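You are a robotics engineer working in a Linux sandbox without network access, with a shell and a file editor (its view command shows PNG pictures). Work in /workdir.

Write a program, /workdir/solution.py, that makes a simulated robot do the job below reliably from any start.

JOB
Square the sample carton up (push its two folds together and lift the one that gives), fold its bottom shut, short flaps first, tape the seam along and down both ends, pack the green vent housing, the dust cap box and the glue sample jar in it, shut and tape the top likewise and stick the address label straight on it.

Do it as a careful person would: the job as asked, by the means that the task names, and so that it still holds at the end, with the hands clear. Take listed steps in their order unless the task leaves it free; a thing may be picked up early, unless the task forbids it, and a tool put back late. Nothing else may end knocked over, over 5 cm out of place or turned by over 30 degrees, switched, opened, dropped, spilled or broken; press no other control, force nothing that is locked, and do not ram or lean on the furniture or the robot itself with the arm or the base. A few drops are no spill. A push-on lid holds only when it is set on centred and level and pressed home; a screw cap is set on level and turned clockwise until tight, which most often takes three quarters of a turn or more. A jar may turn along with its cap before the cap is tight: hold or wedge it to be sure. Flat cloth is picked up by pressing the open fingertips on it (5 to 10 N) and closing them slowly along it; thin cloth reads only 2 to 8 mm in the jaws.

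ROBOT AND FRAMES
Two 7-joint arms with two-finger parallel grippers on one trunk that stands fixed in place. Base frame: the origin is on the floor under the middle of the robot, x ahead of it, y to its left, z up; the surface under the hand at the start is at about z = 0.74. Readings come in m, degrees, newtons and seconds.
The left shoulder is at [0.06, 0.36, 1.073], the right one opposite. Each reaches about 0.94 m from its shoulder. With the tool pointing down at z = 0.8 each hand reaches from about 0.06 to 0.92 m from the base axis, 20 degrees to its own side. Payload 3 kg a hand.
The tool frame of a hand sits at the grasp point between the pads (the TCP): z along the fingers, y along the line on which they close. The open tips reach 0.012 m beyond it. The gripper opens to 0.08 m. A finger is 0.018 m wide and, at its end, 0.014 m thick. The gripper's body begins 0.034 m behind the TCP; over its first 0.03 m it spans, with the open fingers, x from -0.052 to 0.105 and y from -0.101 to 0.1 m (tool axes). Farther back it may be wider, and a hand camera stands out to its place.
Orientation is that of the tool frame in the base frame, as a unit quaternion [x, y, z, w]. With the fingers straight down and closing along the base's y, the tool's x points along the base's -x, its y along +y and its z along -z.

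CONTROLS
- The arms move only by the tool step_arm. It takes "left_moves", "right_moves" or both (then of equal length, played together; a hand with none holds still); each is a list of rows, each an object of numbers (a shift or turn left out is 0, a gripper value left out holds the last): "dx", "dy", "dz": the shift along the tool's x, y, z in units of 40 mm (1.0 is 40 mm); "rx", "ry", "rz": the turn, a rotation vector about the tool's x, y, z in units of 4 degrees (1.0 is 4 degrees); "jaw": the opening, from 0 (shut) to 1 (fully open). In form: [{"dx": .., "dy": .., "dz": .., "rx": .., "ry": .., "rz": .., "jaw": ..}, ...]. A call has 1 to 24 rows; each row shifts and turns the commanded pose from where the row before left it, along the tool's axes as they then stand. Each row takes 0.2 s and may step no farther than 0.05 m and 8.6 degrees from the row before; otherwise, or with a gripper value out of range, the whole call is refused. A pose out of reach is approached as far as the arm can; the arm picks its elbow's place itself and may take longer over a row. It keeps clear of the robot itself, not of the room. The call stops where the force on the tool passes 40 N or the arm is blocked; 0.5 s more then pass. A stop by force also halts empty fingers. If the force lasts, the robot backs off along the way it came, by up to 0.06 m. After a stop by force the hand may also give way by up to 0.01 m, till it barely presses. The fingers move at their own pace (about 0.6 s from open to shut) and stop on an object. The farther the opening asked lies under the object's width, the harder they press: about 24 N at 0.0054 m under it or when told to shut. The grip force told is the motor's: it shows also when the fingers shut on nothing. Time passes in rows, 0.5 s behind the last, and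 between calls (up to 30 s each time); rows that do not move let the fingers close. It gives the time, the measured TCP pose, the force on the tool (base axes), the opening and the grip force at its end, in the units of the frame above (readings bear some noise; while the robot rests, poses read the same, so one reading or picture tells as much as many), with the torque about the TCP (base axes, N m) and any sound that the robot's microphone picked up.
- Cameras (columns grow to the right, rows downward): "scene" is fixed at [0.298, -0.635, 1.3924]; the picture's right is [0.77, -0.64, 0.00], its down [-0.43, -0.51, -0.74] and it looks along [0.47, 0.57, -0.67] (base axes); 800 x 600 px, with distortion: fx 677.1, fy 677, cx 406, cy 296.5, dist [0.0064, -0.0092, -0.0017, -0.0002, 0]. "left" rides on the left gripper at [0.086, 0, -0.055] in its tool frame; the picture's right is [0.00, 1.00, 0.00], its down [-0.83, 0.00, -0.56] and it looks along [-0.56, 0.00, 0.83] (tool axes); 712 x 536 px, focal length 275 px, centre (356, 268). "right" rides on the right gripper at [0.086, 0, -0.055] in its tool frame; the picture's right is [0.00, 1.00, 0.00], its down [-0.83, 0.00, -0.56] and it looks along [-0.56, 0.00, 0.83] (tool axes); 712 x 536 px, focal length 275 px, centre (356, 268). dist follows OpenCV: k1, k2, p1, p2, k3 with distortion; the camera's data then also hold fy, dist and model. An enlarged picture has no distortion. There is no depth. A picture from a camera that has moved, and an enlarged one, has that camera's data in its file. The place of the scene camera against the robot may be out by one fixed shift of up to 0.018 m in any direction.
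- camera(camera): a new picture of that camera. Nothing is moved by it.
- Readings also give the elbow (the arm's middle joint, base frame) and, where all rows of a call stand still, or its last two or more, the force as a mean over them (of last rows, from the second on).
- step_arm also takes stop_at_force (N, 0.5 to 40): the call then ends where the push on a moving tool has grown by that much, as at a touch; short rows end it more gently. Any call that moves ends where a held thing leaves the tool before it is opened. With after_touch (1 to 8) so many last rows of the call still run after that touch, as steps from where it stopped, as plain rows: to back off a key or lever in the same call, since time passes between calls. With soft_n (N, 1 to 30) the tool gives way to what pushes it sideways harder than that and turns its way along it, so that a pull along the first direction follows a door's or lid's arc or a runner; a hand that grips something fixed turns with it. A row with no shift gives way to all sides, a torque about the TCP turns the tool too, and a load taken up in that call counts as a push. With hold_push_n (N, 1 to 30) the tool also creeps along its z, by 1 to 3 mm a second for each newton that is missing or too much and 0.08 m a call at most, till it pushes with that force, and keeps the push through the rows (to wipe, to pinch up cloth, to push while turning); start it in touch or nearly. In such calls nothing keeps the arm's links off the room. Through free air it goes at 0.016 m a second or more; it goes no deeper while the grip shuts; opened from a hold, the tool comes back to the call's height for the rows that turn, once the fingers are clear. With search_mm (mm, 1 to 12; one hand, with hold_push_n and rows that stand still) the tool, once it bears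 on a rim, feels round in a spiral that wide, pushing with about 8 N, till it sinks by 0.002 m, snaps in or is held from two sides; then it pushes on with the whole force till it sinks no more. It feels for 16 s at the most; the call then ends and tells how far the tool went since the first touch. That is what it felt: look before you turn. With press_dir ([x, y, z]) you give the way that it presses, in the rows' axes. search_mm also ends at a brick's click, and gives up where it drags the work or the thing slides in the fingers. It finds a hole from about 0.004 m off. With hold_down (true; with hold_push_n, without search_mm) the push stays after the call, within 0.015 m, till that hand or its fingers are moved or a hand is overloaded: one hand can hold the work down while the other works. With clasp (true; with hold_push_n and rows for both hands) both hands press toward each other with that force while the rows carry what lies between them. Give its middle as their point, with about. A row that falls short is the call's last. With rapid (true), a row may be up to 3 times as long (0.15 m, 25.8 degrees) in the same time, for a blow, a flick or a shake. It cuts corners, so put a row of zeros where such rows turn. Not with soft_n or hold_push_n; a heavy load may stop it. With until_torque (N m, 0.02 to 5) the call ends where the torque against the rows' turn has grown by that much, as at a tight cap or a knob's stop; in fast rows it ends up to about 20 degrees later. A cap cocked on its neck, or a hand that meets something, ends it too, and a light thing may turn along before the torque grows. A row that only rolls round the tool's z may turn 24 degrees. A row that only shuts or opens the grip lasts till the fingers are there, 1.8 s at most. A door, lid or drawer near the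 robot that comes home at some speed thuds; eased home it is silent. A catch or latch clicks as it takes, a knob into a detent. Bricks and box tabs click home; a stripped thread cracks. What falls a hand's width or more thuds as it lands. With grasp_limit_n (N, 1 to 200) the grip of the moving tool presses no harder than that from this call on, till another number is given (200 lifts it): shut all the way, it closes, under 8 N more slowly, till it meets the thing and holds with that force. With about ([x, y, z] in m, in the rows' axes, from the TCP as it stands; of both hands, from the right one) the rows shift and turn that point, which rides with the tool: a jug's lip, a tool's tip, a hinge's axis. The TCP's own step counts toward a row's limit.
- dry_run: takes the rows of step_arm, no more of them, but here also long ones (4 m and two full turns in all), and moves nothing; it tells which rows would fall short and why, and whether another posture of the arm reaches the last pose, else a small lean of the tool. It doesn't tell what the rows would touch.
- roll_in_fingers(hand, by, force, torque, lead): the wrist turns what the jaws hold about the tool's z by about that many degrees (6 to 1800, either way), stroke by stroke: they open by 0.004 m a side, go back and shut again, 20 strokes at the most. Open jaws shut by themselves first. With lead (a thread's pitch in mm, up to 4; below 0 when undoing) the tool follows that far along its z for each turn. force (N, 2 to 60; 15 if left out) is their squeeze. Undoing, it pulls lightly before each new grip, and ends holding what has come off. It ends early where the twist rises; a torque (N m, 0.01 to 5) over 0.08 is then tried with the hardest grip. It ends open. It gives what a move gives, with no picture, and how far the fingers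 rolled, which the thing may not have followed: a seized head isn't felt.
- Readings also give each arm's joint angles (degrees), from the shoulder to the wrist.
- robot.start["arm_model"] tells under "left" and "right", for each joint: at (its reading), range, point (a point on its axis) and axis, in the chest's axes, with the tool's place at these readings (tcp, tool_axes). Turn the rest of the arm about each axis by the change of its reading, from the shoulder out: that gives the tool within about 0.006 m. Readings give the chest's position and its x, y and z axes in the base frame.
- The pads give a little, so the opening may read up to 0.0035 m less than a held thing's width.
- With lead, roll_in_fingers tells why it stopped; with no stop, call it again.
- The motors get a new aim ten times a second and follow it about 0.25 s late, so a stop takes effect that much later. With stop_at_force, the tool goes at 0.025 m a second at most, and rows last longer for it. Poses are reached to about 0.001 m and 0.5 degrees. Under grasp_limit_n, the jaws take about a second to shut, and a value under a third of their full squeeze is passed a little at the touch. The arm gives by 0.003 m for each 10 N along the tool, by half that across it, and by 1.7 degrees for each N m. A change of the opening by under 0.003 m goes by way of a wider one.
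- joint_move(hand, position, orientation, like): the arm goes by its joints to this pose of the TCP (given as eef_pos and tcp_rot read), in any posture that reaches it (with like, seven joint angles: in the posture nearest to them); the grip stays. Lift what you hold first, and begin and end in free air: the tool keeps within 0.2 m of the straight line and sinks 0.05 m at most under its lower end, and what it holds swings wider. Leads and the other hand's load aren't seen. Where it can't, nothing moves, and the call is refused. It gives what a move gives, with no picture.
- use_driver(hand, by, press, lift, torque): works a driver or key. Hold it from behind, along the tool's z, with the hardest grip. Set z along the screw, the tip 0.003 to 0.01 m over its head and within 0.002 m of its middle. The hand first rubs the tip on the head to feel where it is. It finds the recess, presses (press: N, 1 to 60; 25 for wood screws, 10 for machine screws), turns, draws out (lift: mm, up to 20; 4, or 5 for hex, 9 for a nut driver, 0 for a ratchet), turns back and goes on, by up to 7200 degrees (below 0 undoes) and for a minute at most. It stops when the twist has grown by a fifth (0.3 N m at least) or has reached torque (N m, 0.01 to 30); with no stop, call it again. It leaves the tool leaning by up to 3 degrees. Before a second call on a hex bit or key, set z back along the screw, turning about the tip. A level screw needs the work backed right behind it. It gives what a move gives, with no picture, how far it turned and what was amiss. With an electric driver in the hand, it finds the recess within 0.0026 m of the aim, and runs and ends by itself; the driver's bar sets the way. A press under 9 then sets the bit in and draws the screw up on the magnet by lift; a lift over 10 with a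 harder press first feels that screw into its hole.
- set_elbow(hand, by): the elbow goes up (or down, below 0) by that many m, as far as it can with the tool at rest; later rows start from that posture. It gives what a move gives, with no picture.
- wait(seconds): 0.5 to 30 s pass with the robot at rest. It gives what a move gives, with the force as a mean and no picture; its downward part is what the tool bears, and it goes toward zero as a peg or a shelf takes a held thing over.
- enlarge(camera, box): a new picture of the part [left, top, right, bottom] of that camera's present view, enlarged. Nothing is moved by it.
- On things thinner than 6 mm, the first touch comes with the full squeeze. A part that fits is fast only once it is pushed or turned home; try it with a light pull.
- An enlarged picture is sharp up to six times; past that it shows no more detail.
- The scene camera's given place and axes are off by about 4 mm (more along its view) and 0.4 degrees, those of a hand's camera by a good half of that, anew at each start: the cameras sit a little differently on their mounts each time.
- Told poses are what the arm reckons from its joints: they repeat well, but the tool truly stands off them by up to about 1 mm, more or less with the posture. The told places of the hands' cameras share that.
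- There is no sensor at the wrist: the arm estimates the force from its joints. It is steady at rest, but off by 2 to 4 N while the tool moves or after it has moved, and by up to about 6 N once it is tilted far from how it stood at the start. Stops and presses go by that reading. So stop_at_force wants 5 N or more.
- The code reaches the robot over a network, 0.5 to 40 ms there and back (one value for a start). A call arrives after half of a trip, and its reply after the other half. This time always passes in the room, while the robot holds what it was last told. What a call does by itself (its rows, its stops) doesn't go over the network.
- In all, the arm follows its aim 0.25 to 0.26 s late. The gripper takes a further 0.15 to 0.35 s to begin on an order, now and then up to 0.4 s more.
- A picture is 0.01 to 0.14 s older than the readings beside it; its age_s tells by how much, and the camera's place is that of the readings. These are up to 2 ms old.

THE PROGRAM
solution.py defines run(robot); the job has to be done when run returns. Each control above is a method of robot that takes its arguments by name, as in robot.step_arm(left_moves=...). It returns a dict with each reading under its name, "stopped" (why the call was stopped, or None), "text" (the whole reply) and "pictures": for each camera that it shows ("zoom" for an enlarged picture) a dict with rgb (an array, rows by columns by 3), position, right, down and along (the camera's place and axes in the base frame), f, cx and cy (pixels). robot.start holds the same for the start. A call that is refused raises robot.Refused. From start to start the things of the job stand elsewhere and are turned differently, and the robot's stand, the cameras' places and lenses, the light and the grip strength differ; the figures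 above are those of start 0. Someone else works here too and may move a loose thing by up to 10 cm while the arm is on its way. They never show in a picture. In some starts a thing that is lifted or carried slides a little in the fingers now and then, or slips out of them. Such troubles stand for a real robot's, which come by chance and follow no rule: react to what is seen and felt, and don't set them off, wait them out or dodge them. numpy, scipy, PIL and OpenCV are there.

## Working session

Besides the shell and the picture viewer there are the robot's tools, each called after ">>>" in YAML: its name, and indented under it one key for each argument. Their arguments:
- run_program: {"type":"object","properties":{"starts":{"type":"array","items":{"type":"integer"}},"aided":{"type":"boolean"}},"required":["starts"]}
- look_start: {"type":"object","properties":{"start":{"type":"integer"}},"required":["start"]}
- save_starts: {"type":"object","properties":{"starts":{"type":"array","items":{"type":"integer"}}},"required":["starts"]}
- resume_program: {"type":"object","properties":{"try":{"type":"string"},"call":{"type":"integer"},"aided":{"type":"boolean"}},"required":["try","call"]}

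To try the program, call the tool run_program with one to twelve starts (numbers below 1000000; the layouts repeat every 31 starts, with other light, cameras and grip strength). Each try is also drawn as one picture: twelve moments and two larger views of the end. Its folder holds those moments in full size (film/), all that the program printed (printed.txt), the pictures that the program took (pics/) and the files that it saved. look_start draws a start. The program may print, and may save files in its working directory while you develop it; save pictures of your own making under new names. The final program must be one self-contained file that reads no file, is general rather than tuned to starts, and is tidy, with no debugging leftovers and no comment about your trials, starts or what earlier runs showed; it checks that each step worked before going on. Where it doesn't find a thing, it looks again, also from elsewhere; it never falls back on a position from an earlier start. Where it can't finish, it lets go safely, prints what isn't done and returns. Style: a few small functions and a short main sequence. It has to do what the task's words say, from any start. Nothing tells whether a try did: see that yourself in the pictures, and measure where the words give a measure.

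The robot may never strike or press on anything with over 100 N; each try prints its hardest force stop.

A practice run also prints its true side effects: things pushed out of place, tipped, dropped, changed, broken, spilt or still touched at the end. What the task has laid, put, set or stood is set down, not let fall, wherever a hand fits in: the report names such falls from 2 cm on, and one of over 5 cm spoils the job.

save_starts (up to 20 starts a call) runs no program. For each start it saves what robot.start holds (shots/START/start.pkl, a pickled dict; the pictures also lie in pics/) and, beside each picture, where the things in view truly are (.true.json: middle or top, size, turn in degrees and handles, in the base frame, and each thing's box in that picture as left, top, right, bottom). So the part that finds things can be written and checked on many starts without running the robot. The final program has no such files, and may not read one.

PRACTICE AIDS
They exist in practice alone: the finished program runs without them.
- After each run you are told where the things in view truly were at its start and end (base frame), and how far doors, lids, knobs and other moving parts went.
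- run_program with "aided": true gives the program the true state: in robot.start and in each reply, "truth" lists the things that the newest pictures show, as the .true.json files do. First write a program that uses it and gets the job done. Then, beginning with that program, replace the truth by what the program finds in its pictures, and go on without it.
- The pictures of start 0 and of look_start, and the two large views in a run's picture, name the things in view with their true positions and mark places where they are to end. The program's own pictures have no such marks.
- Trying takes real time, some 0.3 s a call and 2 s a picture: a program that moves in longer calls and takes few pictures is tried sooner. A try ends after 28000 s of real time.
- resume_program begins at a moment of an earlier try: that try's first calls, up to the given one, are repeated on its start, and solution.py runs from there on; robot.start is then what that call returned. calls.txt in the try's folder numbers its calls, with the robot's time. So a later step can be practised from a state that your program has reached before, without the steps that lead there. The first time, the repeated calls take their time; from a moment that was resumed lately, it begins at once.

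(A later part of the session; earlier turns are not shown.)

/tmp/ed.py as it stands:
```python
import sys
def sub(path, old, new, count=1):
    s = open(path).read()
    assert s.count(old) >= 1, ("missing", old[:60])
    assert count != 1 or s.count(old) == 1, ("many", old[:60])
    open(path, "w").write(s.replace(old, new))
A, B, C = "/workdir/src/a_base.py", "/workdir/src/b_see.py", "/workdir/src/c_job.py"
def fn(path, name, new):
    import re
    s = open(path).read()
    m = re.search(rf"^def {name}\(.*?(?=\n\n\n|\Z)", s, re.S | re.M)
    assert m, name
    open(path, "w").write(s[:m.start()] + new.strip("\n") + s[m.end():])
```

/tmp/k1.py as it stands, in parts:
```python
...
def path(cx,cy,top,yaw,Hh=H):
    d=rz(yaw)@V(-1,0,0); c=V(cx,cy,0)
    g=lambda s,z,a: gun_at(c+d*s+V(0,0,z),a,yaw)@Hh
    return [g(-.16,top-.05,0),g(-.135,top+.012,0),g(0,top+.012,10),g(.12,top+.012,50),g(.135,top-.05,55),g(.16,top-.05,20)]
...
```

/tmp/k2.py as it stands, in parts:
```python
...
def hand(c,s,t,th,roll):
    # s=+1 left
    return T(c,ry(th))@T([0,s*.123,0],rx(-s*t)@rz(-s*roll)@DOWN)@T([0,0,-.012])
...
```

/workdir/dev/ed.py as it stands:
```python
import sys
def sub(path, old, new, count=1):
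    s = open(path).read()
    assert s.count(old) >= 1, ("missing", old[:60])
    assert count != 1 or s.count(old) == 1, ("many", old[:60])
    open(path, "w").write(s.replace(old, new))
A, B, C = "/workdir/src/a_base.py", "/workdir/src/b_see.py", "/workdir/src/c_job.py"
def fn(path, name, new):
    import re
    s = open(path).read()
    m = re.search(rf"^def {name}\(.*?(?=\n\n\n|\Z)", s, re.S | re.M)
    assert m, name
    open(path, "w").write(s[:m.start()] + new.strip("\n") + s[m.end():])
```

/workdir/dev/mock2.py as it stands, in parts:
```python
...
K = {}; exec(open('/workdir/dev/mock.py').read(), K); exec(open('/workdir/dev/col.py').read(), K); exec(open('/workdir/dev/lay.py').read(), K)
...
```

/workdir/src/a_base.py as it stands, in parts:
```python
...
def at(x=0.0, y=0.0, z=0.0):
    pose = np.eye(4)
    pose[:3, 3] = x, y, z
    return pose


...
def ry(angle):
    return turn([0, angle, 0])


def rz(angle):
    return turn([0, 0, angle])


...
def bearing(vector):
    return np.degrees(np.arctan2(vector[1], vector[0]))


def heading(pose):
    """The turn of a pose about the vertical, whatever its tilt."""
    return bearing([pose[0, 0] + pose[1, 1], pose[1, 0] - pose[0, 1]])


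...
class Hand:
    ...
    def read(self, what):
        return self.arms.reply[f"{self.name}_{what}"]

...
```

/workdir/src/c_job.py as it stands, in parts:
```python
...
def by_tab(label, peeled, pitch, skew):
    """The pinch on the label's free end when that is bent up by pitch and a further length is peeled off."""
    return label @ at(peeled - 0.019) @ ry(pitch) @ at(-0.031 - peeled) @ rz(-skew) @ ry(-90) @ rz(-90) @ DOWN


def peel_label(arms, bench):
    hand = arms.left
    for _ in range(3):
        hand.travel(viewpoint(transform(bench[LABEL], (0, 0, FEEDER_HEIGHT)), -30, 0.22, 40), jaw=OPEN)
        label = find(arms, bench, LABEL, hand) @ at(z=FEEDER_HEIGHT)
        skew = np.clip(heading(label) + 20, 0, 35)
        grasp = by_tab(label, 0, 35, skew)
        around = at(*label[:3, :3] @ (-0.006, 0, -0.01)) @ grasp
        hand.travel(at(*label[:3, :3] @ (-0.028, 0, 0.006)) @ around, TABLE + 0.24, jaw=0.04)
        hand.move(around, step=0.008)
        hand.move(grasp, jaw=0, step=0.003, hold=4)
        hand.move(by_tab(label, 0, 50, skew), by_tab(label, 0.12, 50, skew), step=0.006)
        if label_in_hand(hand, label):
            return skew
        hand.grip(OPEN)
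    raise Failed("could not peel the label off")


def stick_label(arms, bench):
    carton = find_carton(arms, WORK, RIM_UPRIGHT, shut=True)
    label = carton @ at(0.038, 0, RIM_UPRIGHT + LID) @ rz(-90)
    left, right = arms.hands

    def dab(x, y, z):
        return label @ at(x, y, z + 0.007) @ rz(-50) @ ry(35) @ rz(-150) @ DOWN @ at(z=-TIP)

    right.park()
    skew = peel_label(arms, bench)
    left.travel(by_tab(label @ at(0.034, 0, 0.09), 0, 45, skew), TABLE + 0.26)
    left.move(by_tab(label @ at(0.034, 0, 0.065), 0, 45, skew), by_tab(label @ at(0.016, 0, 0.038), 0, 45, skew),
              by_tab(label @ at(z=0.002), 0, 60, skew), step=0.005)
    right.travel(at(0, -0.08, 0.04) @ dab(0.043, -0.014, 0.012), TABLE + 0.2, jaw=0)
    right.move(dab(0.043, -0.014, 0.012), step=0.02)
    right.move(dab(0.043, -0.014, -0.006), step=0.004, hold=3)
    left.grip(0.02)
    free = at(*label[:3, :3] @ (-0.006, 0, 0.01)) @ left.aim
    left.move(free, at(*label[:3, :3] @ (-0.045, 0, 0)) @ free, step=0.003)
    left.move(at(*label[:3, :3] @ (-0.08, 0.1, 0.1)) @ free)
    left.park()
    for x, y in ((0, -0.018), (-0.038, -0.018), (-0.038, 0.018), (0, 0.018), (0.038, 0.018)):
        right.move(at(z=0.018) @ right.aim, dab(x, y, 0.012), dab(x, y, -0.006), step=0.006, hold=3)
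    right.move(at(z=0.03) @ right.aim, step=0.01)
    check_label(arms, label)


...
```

```bash
cd /workdir && cat > /tmp/e.py <<'E'
exec(open('/workdir/dev/ed.py').read())
sub(C, "skew = np.clip(heading(label) + 20, 0, 35)", "skew = np.clip(heading(label) - bearing(label[:3, 3] - hand.shoulder) - 17, -25, 42)")
E
python3 /tmp/e.py; cat > mo2 <<'E'
#!/bin/bash
# mo2 first last : mock on all distinct layouts, findings grouped
cd /workdir; export OMP_NUM_THREADS=1
python3 dev/mock2.py "[0,1,2,3,4,5,7,8,9,10,11,12]" $1 $2 > /tmp/m1.txt 2>&1 & python3 dev/mock2.py "[14,15,16,17,20,21,22,23,26,27,28,30]" $1 $2 > /tmp/m2.txt 2>&1; wait
cat /tmp/m1.txt /tmp/m2.txt | python3 -c "
import sys,collections
G=collections.OrderedDict()
for l in sys.stdin:
    w=l.split()
    if l.startswith('---'): n=w[1][:-1]; len(w)>5 and print(l[:400].strip())
    elif l.startswith('   ') and 'moved' not in l and 'place ' not in l: G.setdefault(' '.join(w[:-1]),[]).append(n+':'+w[-1])
    elif not l.startswith('   '): print(l[:200].strip())
for k,v in G.items(): print(k, ' '.join(v) if len(v)<9 else f'{len(v)}x, worst '+min(v,key=lambda s:float(s.split(':')[1])))"
E
chmod +x mo2; ./mo2 9 9
```

```text
sticl on stick_label<<lambda> HANDS bar-blk 20x, worst 7:-11
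sticl on stick_label<<lambda> r.bar-carton 24x, worst 0:-1
sticl on stick_label<<lambda> r.cam-carton 24x, worst 0:-12
sticl on grip<stick_label HANDS bar-blk 11x, worst 7:-2
sticl on travel<peel_label l.bar-carton 2:0
sticl on peel_label<stick_label l.fing-feeder 2:3 7:4
sticl on stick_label<<lambda> l.bar-carton 2:-6 7:0 14:4 15:3 17:4 26:2
sticl on grip<stick_label l.bar-carton 2:-3 7:3
sticl on peel_label<stick_label l joint margin 15:4
sticl on travel<peel_label l joint margin 20:5
```

```bash
cd /workdir && cat > /tmp/dab.py <<'E'
import sys, itertools; sys.path.insert(0,'/workdir/dev')
from mock2 import K, np
S={}; exec(open('/workdir/src/a_base.py').read()+open('/workdir/src/c_job.py').read(), S); at,rz,ry,W,V,D=S['at'],S['rz'],S['ry'],S['WORK'],K['V'],S['DOWN']
L=W@at(.038,0,.105)@rz(-90); ob=dict(carton=(W,V(-.083,-.123,0),V(.083,.123,.105)),board=(at(.95,-.3,.74)@ry(25),V(0,-.3,0),V(.01,.3,.3)))
Q=[K['track']([at(z=.1)@S['by_tab'](L,0,45,s),S['by_tab'](L@at(z=.002),0,60-abs(s)/6,s)],'left',show=False)[0] for s in (-25,0,41)]
print([round(K['against'](q,'left',.02,ob,['carton'])[0]*1000) for q in Q])
R=[]
for az,lean,spin in itertools.product((-70,-50,-30),(35,45),(-180,-150,-120,-30,0,30,60)):
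    dab=lambda x,y: L@at(x,y,.007)@rz(az)@ry(lean)@rz(spin)@D@at(z=-.012)
    q,w,m=K['track']([at(.55,-.5,1.05)@rz(45)@D,at(z=.1)@dab(.043,-.014),dab(.043,-.014)],'right',show=False)
    if w>.003: continue
    h=min(K['between'](ql,.02,q,0) for ql in Q); q2,w2,m2=K['track']([dab(-.038,.018)],'right',q,False); c=min(K['against'](x,'right',0,ob,['carton']) for x in (q,q2))
    R.append((min(h[0],c[0]),az,lean,spin,round(h[0]*1000),h[1],round(c[0]*1000),c[1],round(min(m,m2))))
for r in sorted(R)[::-1][:8]: print(r[1:])
E
OMP_NUM_THREADS=1 python3 /tmp/dab.py
```

```text
[1, 15, -8]
(-30, 45, -30, 4, 'bar-cam', -5, 'r.bar-carton', 41)
(-30, 35, -150, 4, 'bar-blk', -6, 'r.cam-carton', 46)
(-50, 35, -150, -2, 'bar-blk', -6, 'r.cam-carton', 46)
(-70, 35, -150, -4, 'bar-blk', -6, 'r.cam-carton', 45)
(-30, 35, -30, -8, 'bar-cam', 5, 'r.bar-carton', 39)
(-50, 35, -30, -8, 'bar-bar', 5, 'r.bar-carton', 29)
(-50, 45, -30, 3, 'bar-bar', -9, 'r.bar-carton', 33)
(-30, 35, -180, 5, 'bar-blk', -9, 'r.cam-carton', 46)
```

```bash
cd /workdir && cat > /tmp/e.py <<'E'
exec(open('/workdir/dev/ed.py').read())
sub(C, "        skew = np.clip(heading(label) - bearing(label[:3, 3] - hand.shoulder) - 17, -25, 42)\n", "        skew = pinch_skew(hand, label)\n")
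sub(C, "def peel_label(", '''def pinch_skew(hand, label):
    """The least slant of the pinch that keeps the wrist bent and the hand clear of the carton."""
    bend = heading(label) - bearing(label[:3, 3] - hand.shoulder)
    return np.clip(bend - np.clip(bend, 13, np.interp(label[1, 3], [0, 0.05], [15, 45])), -24, 43)


def peel_label(''')
sub(C, "by_tab(label @ at(z=0.002), 0, 60, skew)", "by_tab(label @ at(z=0.002), 0, 60 + max(0, skew - 15) / 5, skew)")
sub(C, "@ rz(-50) @ ry(35)", "@ rz(-32) @ ry(35)")
sub(C, "0.043, -0.014", "0.046, -0.014", 3)
E
python3 /tmp/e.py; ./mo2 0 99
```

```text
Stopped: the goods are still in the way. Not done: clear the work area, square the carton up, fold the bottom, tape the bottom, turn the carton over, pack the goods, fold the top, tape the top, stick
--- 5: 97s 86 calls FAILED ['clear_work_area'] the goods are still in the way
Stopped: no room to grasp the dust cap box. Not done: pack the goods, fold the top, tape the top, stick the label on.
--- 14: 310s 151 calls FAILED ['pack', 'attempt', 'pack_one', 'set_aside', 'pick_up', '<lambda>', 'require'] no room to grasp the dust cap box
Stopped: no room to grasp the vent housing. Not done: clear the work area, square the carton up, fold the bottom, tape the bottom, turn the carton over, pack the goods, fold the top, tape the top, sti
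--- 20: 21s 16 calls FAILED ['clear_work_area', 'attempt', 'set_aside', 'pick_up', '<lambda>', 'require'] no room to grasp the vent housing
Stopped: no room to grasp the dust cap box. Not done: pack the goods, fold the top, tape the top, stick the label on.
--- 21: 305s 150 calls FAILED ['pack', 'attempt', 'pack_one', 'set_aside', 'pick_up', '<lambda>', 'require'] no room to grasp the dust cap box
Stopped: no room to grasp the dust cap box. Not done: pack the goods, fold the top, tape the top, stick the label on.
--- 22: 324s 161 calls FAILED ['pack', 'attempt', 'pack_one', 'set_aside', 'pick_up', '<lambda>', 'require'] no room to grasp the dust cap box
squan up break_open<square_up r.cam-gunh 0:3 14:3 17:-11 21:-10 22:2 27:-11 28:-11
squan up break_open<square_up l.cam-table 22x, worst 0:-8
squan up overbend<square_up l.cam-table 22x, worst 0:-8
squan up upend<square_up l joint margin 19x, worst 0:3
squan up upend<square_up r joint margin 0:2 4:4 7:2 8:5 9:5 10:3 14:3 28:4
foldttom fold_short_flaps<fold_shut HANDS l7-l5b 0:5 4:8 7:5 10:6 14:6
foldttom travel<fold_long_flaps HANDS l7-l5b 9x, worst 0:4
foldttom fold_long_flaps<fold_shut HANDS bar-bar 22x, worst 0:3
turnover travel<bring_to_work l joint margin 22x, worst 0:1
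packoods pack_one<attempt l.flange-carton flap1 22x, worst 0:0
packoods pack_one<attempt l joint margin 22x, worst 0:4
packoods grip<pack_one l joint margin 22x, worst 0:4
packoods grip<pack_one l.flange-carton flap1 22x, worst 0:0
packoods make_room<pack_one l.l5b-carton flap1 22x, worst 0:-14
packoods grip<make_room l.l5b-carton flap1 22x, worst 0:-14
packoods pack_one<attempt l.l5b-carton flap1 19x, worst 0:-4
packoods grip<pack_one l.l5b-carton flap1 19x, worst 0:-4
packoods pack_one<attempt l.l5b-carton end1 18x, worst 26:0
packoods pack_one<attempt l.cam-carton flap-1 18x, worst 0:0
packoods grip<pack_one l.cam-carton flap-1 18x, worst 0:0
packoods travel<bring_to_work l joint margin 0:5 3:5 12:5 27:5 30:5
packoods travel<bring_to_work HANDS l7-l5b 0:8 3:-55 7:8
fold top travel<fold_short_flaps HANDS l7-l5b 19x, worst 3:-36
fold top fold_short_flaps<fold_shut HANDS l7-l5b 0:8 1:8 3:-22 4:8 7:8 10:8 17:8
fold top travel<fold_long_flaps HANDS l7-l5b 19x, worst 3:-7
fold top fold_long_flaps<fold_shut HANDS bar-bar 19x, worst 0:3
sticl on stick_label<<lambda> HANDS bar-blk 15x, worst 7:-8
sticl on stick_label<<lambda> r.bar-carton 18x, worst 0:-1
sticl on stick_label<<lambda> r.cam-carton 18x, worst 0:-12
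sticl on travel<peel_label l.bar-carton 2:3
sticl on peel_label<stick_label l.fing-feeder 2:3 7:4
sticl on stick_label<<lambda> l.bar-carton 2:-4 7:1 16:4 26:4
sticl on stick_label<<lambda> HANDS bar-bar 2:3
sticl on grip<stick_label l.bar-carton 2:3 7:4
tapettom travel<take_gun r REACH 3:-12
tapettom take_gun<tape_seam r REACH 3:-25 16:-5
tapettom grip<take_gun r REACH 3:-25 16:-5
tapettom put_gun_back<tape_seam r REACH 3:-18 16:-6
tapettom grip<put_gun_back r REACH 3:-18 16:-6
tapettom travel<check_tape r REACH 3:-844
tapettom travel<check_tape r.l7-table 3:-61
tapettom travel<check_tape r.blk-table 3:-12
tapettom travel<check_tape r.bar-table 3:-20
tapettom travel<check_tape r.cam-table 3:-20
turnover travel<find_carton r REACH 3:-1003
turnover travel<find_carton r.bar-table 3:-20
turnover travel<find_carton r.l7-table 3:-1
turnover travel<turn_over r REACH 3:-1509
turnover turn_over<<lambda> r REACH 3:-1002
turnover travel<bring_to_work r REACH 3:-1092
turnover bring_to_work<turn_over r REACH 3:-1072
turnover bring_to_work<turn_over HANDS l6-l5 3:-11
turnover bring_to_work<turn_over HANDS l5-bar 3:-67
packoods travel<flare r REACH 3:-646
packoods flare<pack r REACH 3:-625
packoods flare<pack r.l7-table 3:-45
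packoods flare<pack r.l6-table 3:-35
packoods travel<park r REACH 3:-940
packoods travel<park r.l7-table 3:-63
packoods travel<park r.l6-carton flap-1 3:-53
packoods travel<park r.l7-carton end-1 3:-44
packoods travel<park r.l7-carton flap-1 3:-26
packoods pack_one<attempt HANDS cam-l5b 3:2
packoods make_room<pack_one HANDS cam-l5b 3:0
packoods travel<park r.l6-carton end-1 3:-24
packoods travel<park r.l6-carton side-1 3:-53
packoods travel<park r.l6-table 3:-70
packoods travel<find_carton r REACH 3:-570
packoods travel<find_carton r joint margin 3:2
packoods travel<bring_to_work r joint margin 3:2
packoods travel<bring_to_work HANDS l6-l5b 3:-4
packoods bring_to_work<pack HANDS l7-l5b 3:-21
tape top travel<take_gun r REACH 3:-13
tape top take_gun<tape_seam r REACH 3:-25 16:-5
tape top grip<take_gun r REACH 3:-25 16:-5
tape top put_gun_back<tape_seam r REACH 3:-18 16:-6
tape top grip<put_gun_back r REACH 3:-18 16:-6
tape top travel<check_tape r REACH 3:-893
tape top travel<check_tape r.l7-table 3:-60
tape top travel<check_tape r.blk-table 3:-17
tape top travel<check_tape r.bar-table 3:-20
tape top travel<check_tape r.cam-table 3:-20
sticl on travel<find_carton r REACH 3:-944
sticl on travel<find_carton r.l7-gunh 3:-36
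sticl on travel<find_carton r.bar-table 3:-20
sticl on travel<find_carton r.l7-table 3:-3
sticl on travel<find_carton r.bar-carton 3:-23
sticl on travel<park r REACH 3:-1525
sticl on travel<park r.bar-carton 3:-9
sticl on travel<park r.l7-table 3:2
sticl on travel<park r joint margin 3:0
sticl on travel<stick_label r REACH 3:-1087
sticl on travel<stick_label r joint margin 3:2
sticl on stick_label<<lambda> r REACH 3:-348
sticl on stick_label<<lambda> HANDS l7-cam 3:-4
sticl on stick_label<<lambda> HANDS l7-l5b 3:2
sticl on travel<check_label r REACH 3:-850
sticl on grip<stick_label HANDS bar-blk 7:1 8:8 15:4 17:5 26:4
packoods travel<pick_up l.bar-carton flap1 8:-1
packoods pick_up<pack_one l.bar-carton flap1 8:-1
packoods travel<pack_one l.bar-carton flap1 8:-1
fold top fold_long_flaps<fold_shut l.bar-feeder 8:-9
sticl on travel<peel_label l joint margin 8:0
sticl on travel<peel_label l REACH 8:-32
sticl on peel_label<stick_label l REACH 8:-44
sticl on peel_label<stick_label l joint margin 8:4
squan up travel<break_open r.cam-gunh 14:4 17:-5 21:-5 27:3 28:3
tapettom take_gun<tape_seam r joint margin 16:0
tapettom put_gun_back<tape_seam r joint margin 16:-1
tape top take_gun<tape_seam r joint margin 16:0
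tape top put_gun_back<tape_seam r joint margin 16:0
packoods pick_up<pack_one l.l7-carton flap1 23:-1
packoods grip<pick_up l.l7-carton flap1 23:-1
packoods grip<pack_one l.l5b-carton end1 26:0
packoods pick_up<set_aside l.bar-label 28:2
packoods grip<pick_up l.bar-label 28:2
```

```bash
cd /workdir && ls && wc -l src/*.py dev/*.py && cat src/a_base.py
```

```text
__pycache__
bak
dev
lg
mk
mo
mo2
pics
pr
rs
runs
shots
solution.py
src
start0
v
  267 src/a_base.py
  554 src/c_job.py
   38 dev/aid.py
   45 dev/col.py
   17 dev/collect.py
    6 dev/e1.py
   24 dev/e2.py
    6 dev/e3.py
   13 dev/ed.py
  122 dev/fo.py
    8 dev/guns.py
   44 dev/kin.py
   24 dev/lab.py
   24 dev/label_ok.py
   12 dev/lay.py
  117 dev/lib.py
   57 dev/lib0.py
   67 dev/log.py
   29 dev/mock.py
   80 dev/mock2.py
   16 dev/mont.py
   28 dev/off.py
   63 dev/sq.py
    7 dev/tail.py
   22 dev/x1.py
 1690 total
"""Sets the sample carton up, packs it, tapes it and labels it.

Poses are 4x4 matrices in the base frame; lengths are in metres and angles in degrees.
A thing's pose lies on the table under its middle.
"""
from itertools import product

import cv2
import numpy as np
from scipy import ndimage
from scipy.spatial.transform import Rotation


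# Geometry

def sin(angle):
    return np.sin(np.radians(angle))


def cos(angle):
    return np.cos(np.radians(angle))


def wrap(angle, period=360):
    return (angle + period / 2) % period - period / 2


def at(x=0.0, y=0.0, z=0.0):
    pose = np.eye(4)
    pose[:3, 3] = x, y, z
    return pose


def turn(vector):
    pose = np.eye(4)
    pose[:3, :3] = cv2.Rodrigues(np.radians(vector))[0]
    return pose


def rx(angle):
    return turn([angle, 0, 0])


def ry(angle):
    return turn([0, angle, 0])


def rz(angle):
    return turn([0, 0, angle])


def relative(origin, pose):
    return np.linalg.inv(origin) @ pose


def transform(pose, points):
    return np.asarray(points) @ pose[:3, :3].T + pose[:3, 3]


def bearing(vector):
    return np.degrees(np.arctan2(vector[1], vector[0]))


def heading(pose):
    """The turn of a pose about the vertical, whatever its tilt."""
    return bearing([pose[0, 0] + pose[1, 1], pose[1, 0] - pose[0, 1]])


def difference(start, end):
    """The shift and the rotation vector from one pose to another, in the axes of the first."""
    step = relative(start, end)
    return step[:3, 3], Rotation.from_matrix(step[:3, :3]).as_rotvec(degrees=True)


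def near(one, other, distance, angle):
    shift, spin = difference(one, other)
    return np.linalg.norm(shift) <= distance and np.linalg.norm(spin) <= angle


def blend(start, end, part):
    shift, spin = difference(start, end)
    return start @ at(*shift * part) @ turn(spin * part)


def sweep(first, last, step=5):
    return np.linspace(first, last, int(np.ceil(abs(last - first) / step)) + 1)


def lattice(low, high, step=0.012):
    return np.array(list(product(*(sweep(a, b, step) for a, b in zip(low, high)))))


def clearance(points, boxes):
    """The least distance from the points to boxes given as (pose, size); below zero inside one."""
    least = 1.0
    for pose, size in boxes:
        beyond = abs(transform(np.linalg.inv(pose), points)) - np.multiply(size, (0.5, 0.5, 1))
        least = min(least, (np.linalg.norm(np.maximum(beyond, 0), axis=1) + np.minimum(beyond.max(1), 0)).min())
    return least


# The robot, the bench and the things of the job

TABLE = 0.74
DOWN = ry(180)
TIP = 0.012
OPEN = 0.08
CAMERA = (0.086, 0.0, -0.055)
ABOVE_ALL = TABLE + 0.30

HALF_LENGTH, HALF_WIDTH, WALL, FLAP = 0.12, 0.08, 0.10, 0.08
RIM_INVERTED, RIM_UPRIGHT = 0.178, 0.099
LONG_CREASE, LID = 0.004, 0.006
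TAIL = 0.058
WORK = at(0.645, -0.16, TABLE) @ rz(70)

HOUSING, BOX, JAR = "vent housing", "dust cap box", "glue jar"
FLAT, GUN, LABEL = "flat carton", "tape gun", "label"
GOODS = {HOUSING: (0.11, 0.054, 0.03), BOX: (0.09, 0.05, 0.036), JAR: (0.047, 0.047, 0.045)}
GRIP_POINT = {HOUSING: (0, 0, 0.026), BOX: (-0.033, 0, 0.031), JAR: (0, 0, 0.042)}
GUN_LEAN = 11
GUN_GRIP = at(-0.076, -0.025, 0.031) @ ry(-GUN_LEAN) @ DOWN
FEEDER_HEIGHT = 0.075


class Failed(Exception):
    """A step did not have the result that it should have."""


def require(condition, complaint):
    if not condition:
        raise Failed(complaint)


# Moving

class Hand:
    """One arm; side is 1 for the left and -1 for the right."""

    def __init__(self, arms, name, side):
        self.arms, self.name, self.side = arms, name, side
        self.shoulder = np.array([0.06, 0.36 * side, 1.073])
        self.aim = self.pose()

    def read(self, what):
        return self.arms.reply[f"{self.name}_{what}"]

    def pose(self):
        return at(*self.read("eef_pos")) @ turn(Rotation.from_quat(self.read("tcp_rot")).as_rotvec(degrees=True))

    def lag(self):
        """How far something holds the hand off its aim."""
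        return self.pose()[:3, 3] - self.aim[:3, 3]

    def winding(self, pose):
        """How far the wrist is turned from the middle of its range at this pose."""
        return wrap(heading(pose @ DOWN) - bearing(pose[:3, 3] - self.shoulder) + 45 * self.side)

    def reach_to_spare(self, pose):
        x, y, z = transform(np.linalg.inv(pose), self.shoulder)
        return 0.712 - np.hypot(np.hypot(x, y) - 0.088, z + 0.207)

    def within_reach(self, pose):
        """The pose, drawn toward the shoulder if the arm would be stretched there."""
        while self.reach_to_spare(pose) < 0.01:
            pose = at(*(self.shoulder - pose[:3, 3])[:2] / 150) @ pose
        return pose

    def route(self, goal, height):
        """Up, across and down, with the wrist turning the way that its range allows."""
        start, end = (at(z=max(0, height - pose[2, 3])) @ pose for pose in (self.aim, goal))
        first, last = self.winding(start), self.winding(end)
        middle = blend(start, end, 0.5)
        if abs(last - first) > 120:
            middle = at(*middle[:3, 3]) @ rz(heading(start @ DOWN) + (last - first) / 2) @ DOWN
        return [*map(self.within_reach, (start, middle, end)), goal]

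    def move(self, *poses, **options):
        return self.arms.play({self: poses}, **options)

    def travel(self, goal, height=ABOVE_ALL, **options):
        self.move(*self.route(goal, height), **options)
        self.settle()

    def settle(self):
        """In free air: counts the next move from where the hand really is."""
        self.aim = self.pose()

    def grip(self, width):
        self.move(self.aim, jaw=width)
        return self.read("opening")

    def park(self):
        self.travel(at(0.52, 0.54 * self.side - 0.02, 1.06) @ rz(-45 * self.side) @ DOWN)

    def rows(self, poses, jaw):
        rows = []
        for pose in poses:
            shift, spin = difference(self.aim, pose)
            row = dict(zip(("dx", "dy", "dz", "rx", "ry", "rz"), np.r_[shift / 0.04, spin / 4].round(6).tolist()))
            rows.append(row if jaw is None else {**row, "jaw": min(1.0, float(jaw) / OPEN)})
            self.aim = pose
        return rows

    def look(self):
        return View(self.arms.robot.camera(camera=self.name)["pictures"][self.name], self)


class Arms:
    """Both arms, with the robot's latest reply and the sounds that it has heard."""

    def __init__(self, robot):
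        self.robot, self.reply, self.heard = robot, robot.start, ""
        self.hands = self.left, self.right = Hand(self, "left", 1), Hand(self, "right", -1)

    def play(self, paths, jaw=None, step=0.045, hold=0, **options):
        """Takes the hands through their poses together; tells whether a touch ended the move."""
        current, track = [hand.aim for hand in paths], []
        for goals in zip(*paths.values()):
            gaps = [difference(a, b) for a, b in zip(current, goals)]
            count = int(max(max(np.linalg.norm(s) / step, np.linalg.norm(r) / 8) for s, r in gaps) + 0.999)
            track += [[blend(a, b, (i + 1) / count) for a, b in zip(current, goals)] for i in range(count)]
            current = goals
        track += [current] * max(hold, not track)
        for i in range(0, len(track), 24):
            moves = {f"{hand.name}_moves": hand.rows(poses, jaw) for hand, poses in zip(paths, zip(*track[i:i + 24]))}
            self.reply = self.robot.step_arm(**moves, **options)
            text, stopped = self.reply["text"], self.reply["stopped"]
            self.heard += "".join(line for line in text.splitlines() if line.startswith("heard"))
            if stopped or "out of reach" in text:
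                for hand in paths:
                    hand.settle()
                require(stopped and "as was asked" in stopped, stopped or "a pose is out of reach")
                return True
        return False

    def both(self, pose_of, *stations, **options):
        """Moves both hands through pose_of(side, *station) for each station."""
        return self.play({hand: [pose_of(hand.side, *s) for s in stations] for hand in self.hands}, **options)

    def travel(self, pose_of, station, height=ABOVE_ALL, **options):
        """Takes both hands to a station; they keep apart while they turn."""
        left, right = (hand.route(pose_of(hand.side, *station), height) for hand in self.hands)

        def apart(route, other):
            gaps = [a[:2, 3] - b[:2, 3] for a, b in zip(route[:3], other)]
            wide = [at(*gap * max(0, 0.155 / np.linalg.norm(gap) - 0.5)) @ pose for gap, pose in zip(gaps, route)]
            return route[:1] + wide + route[2:]

        self.play({self.left: apart(left, right), self.right: apart(right, left)}, **options)
        for hand in self.hands:
            hand.settle()

    def wait(self, seconds):
        self.reply = self.robot.wait(seconds=seconds)


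def abreast(side, tilt, edge=0.009):
    """Both fingertips side by side along x, one of their edges at the origin; the hand leans toward side * y."""
    return rx(-side * tilt) @ rz(-side * 90) @ DOWN @ at(edge, 0, -TIP)


def viewpoint(target, towards, distance, slant=20):
    """The hand pose whose camera sees the target from a distance, slant degrees off the vertical."""
    return at(*target) @ rz(towards) @ ry(-slant) @ at(z=distance) @ ry(20) @ DOWN @ at(*np.negative(CAMERA))
```

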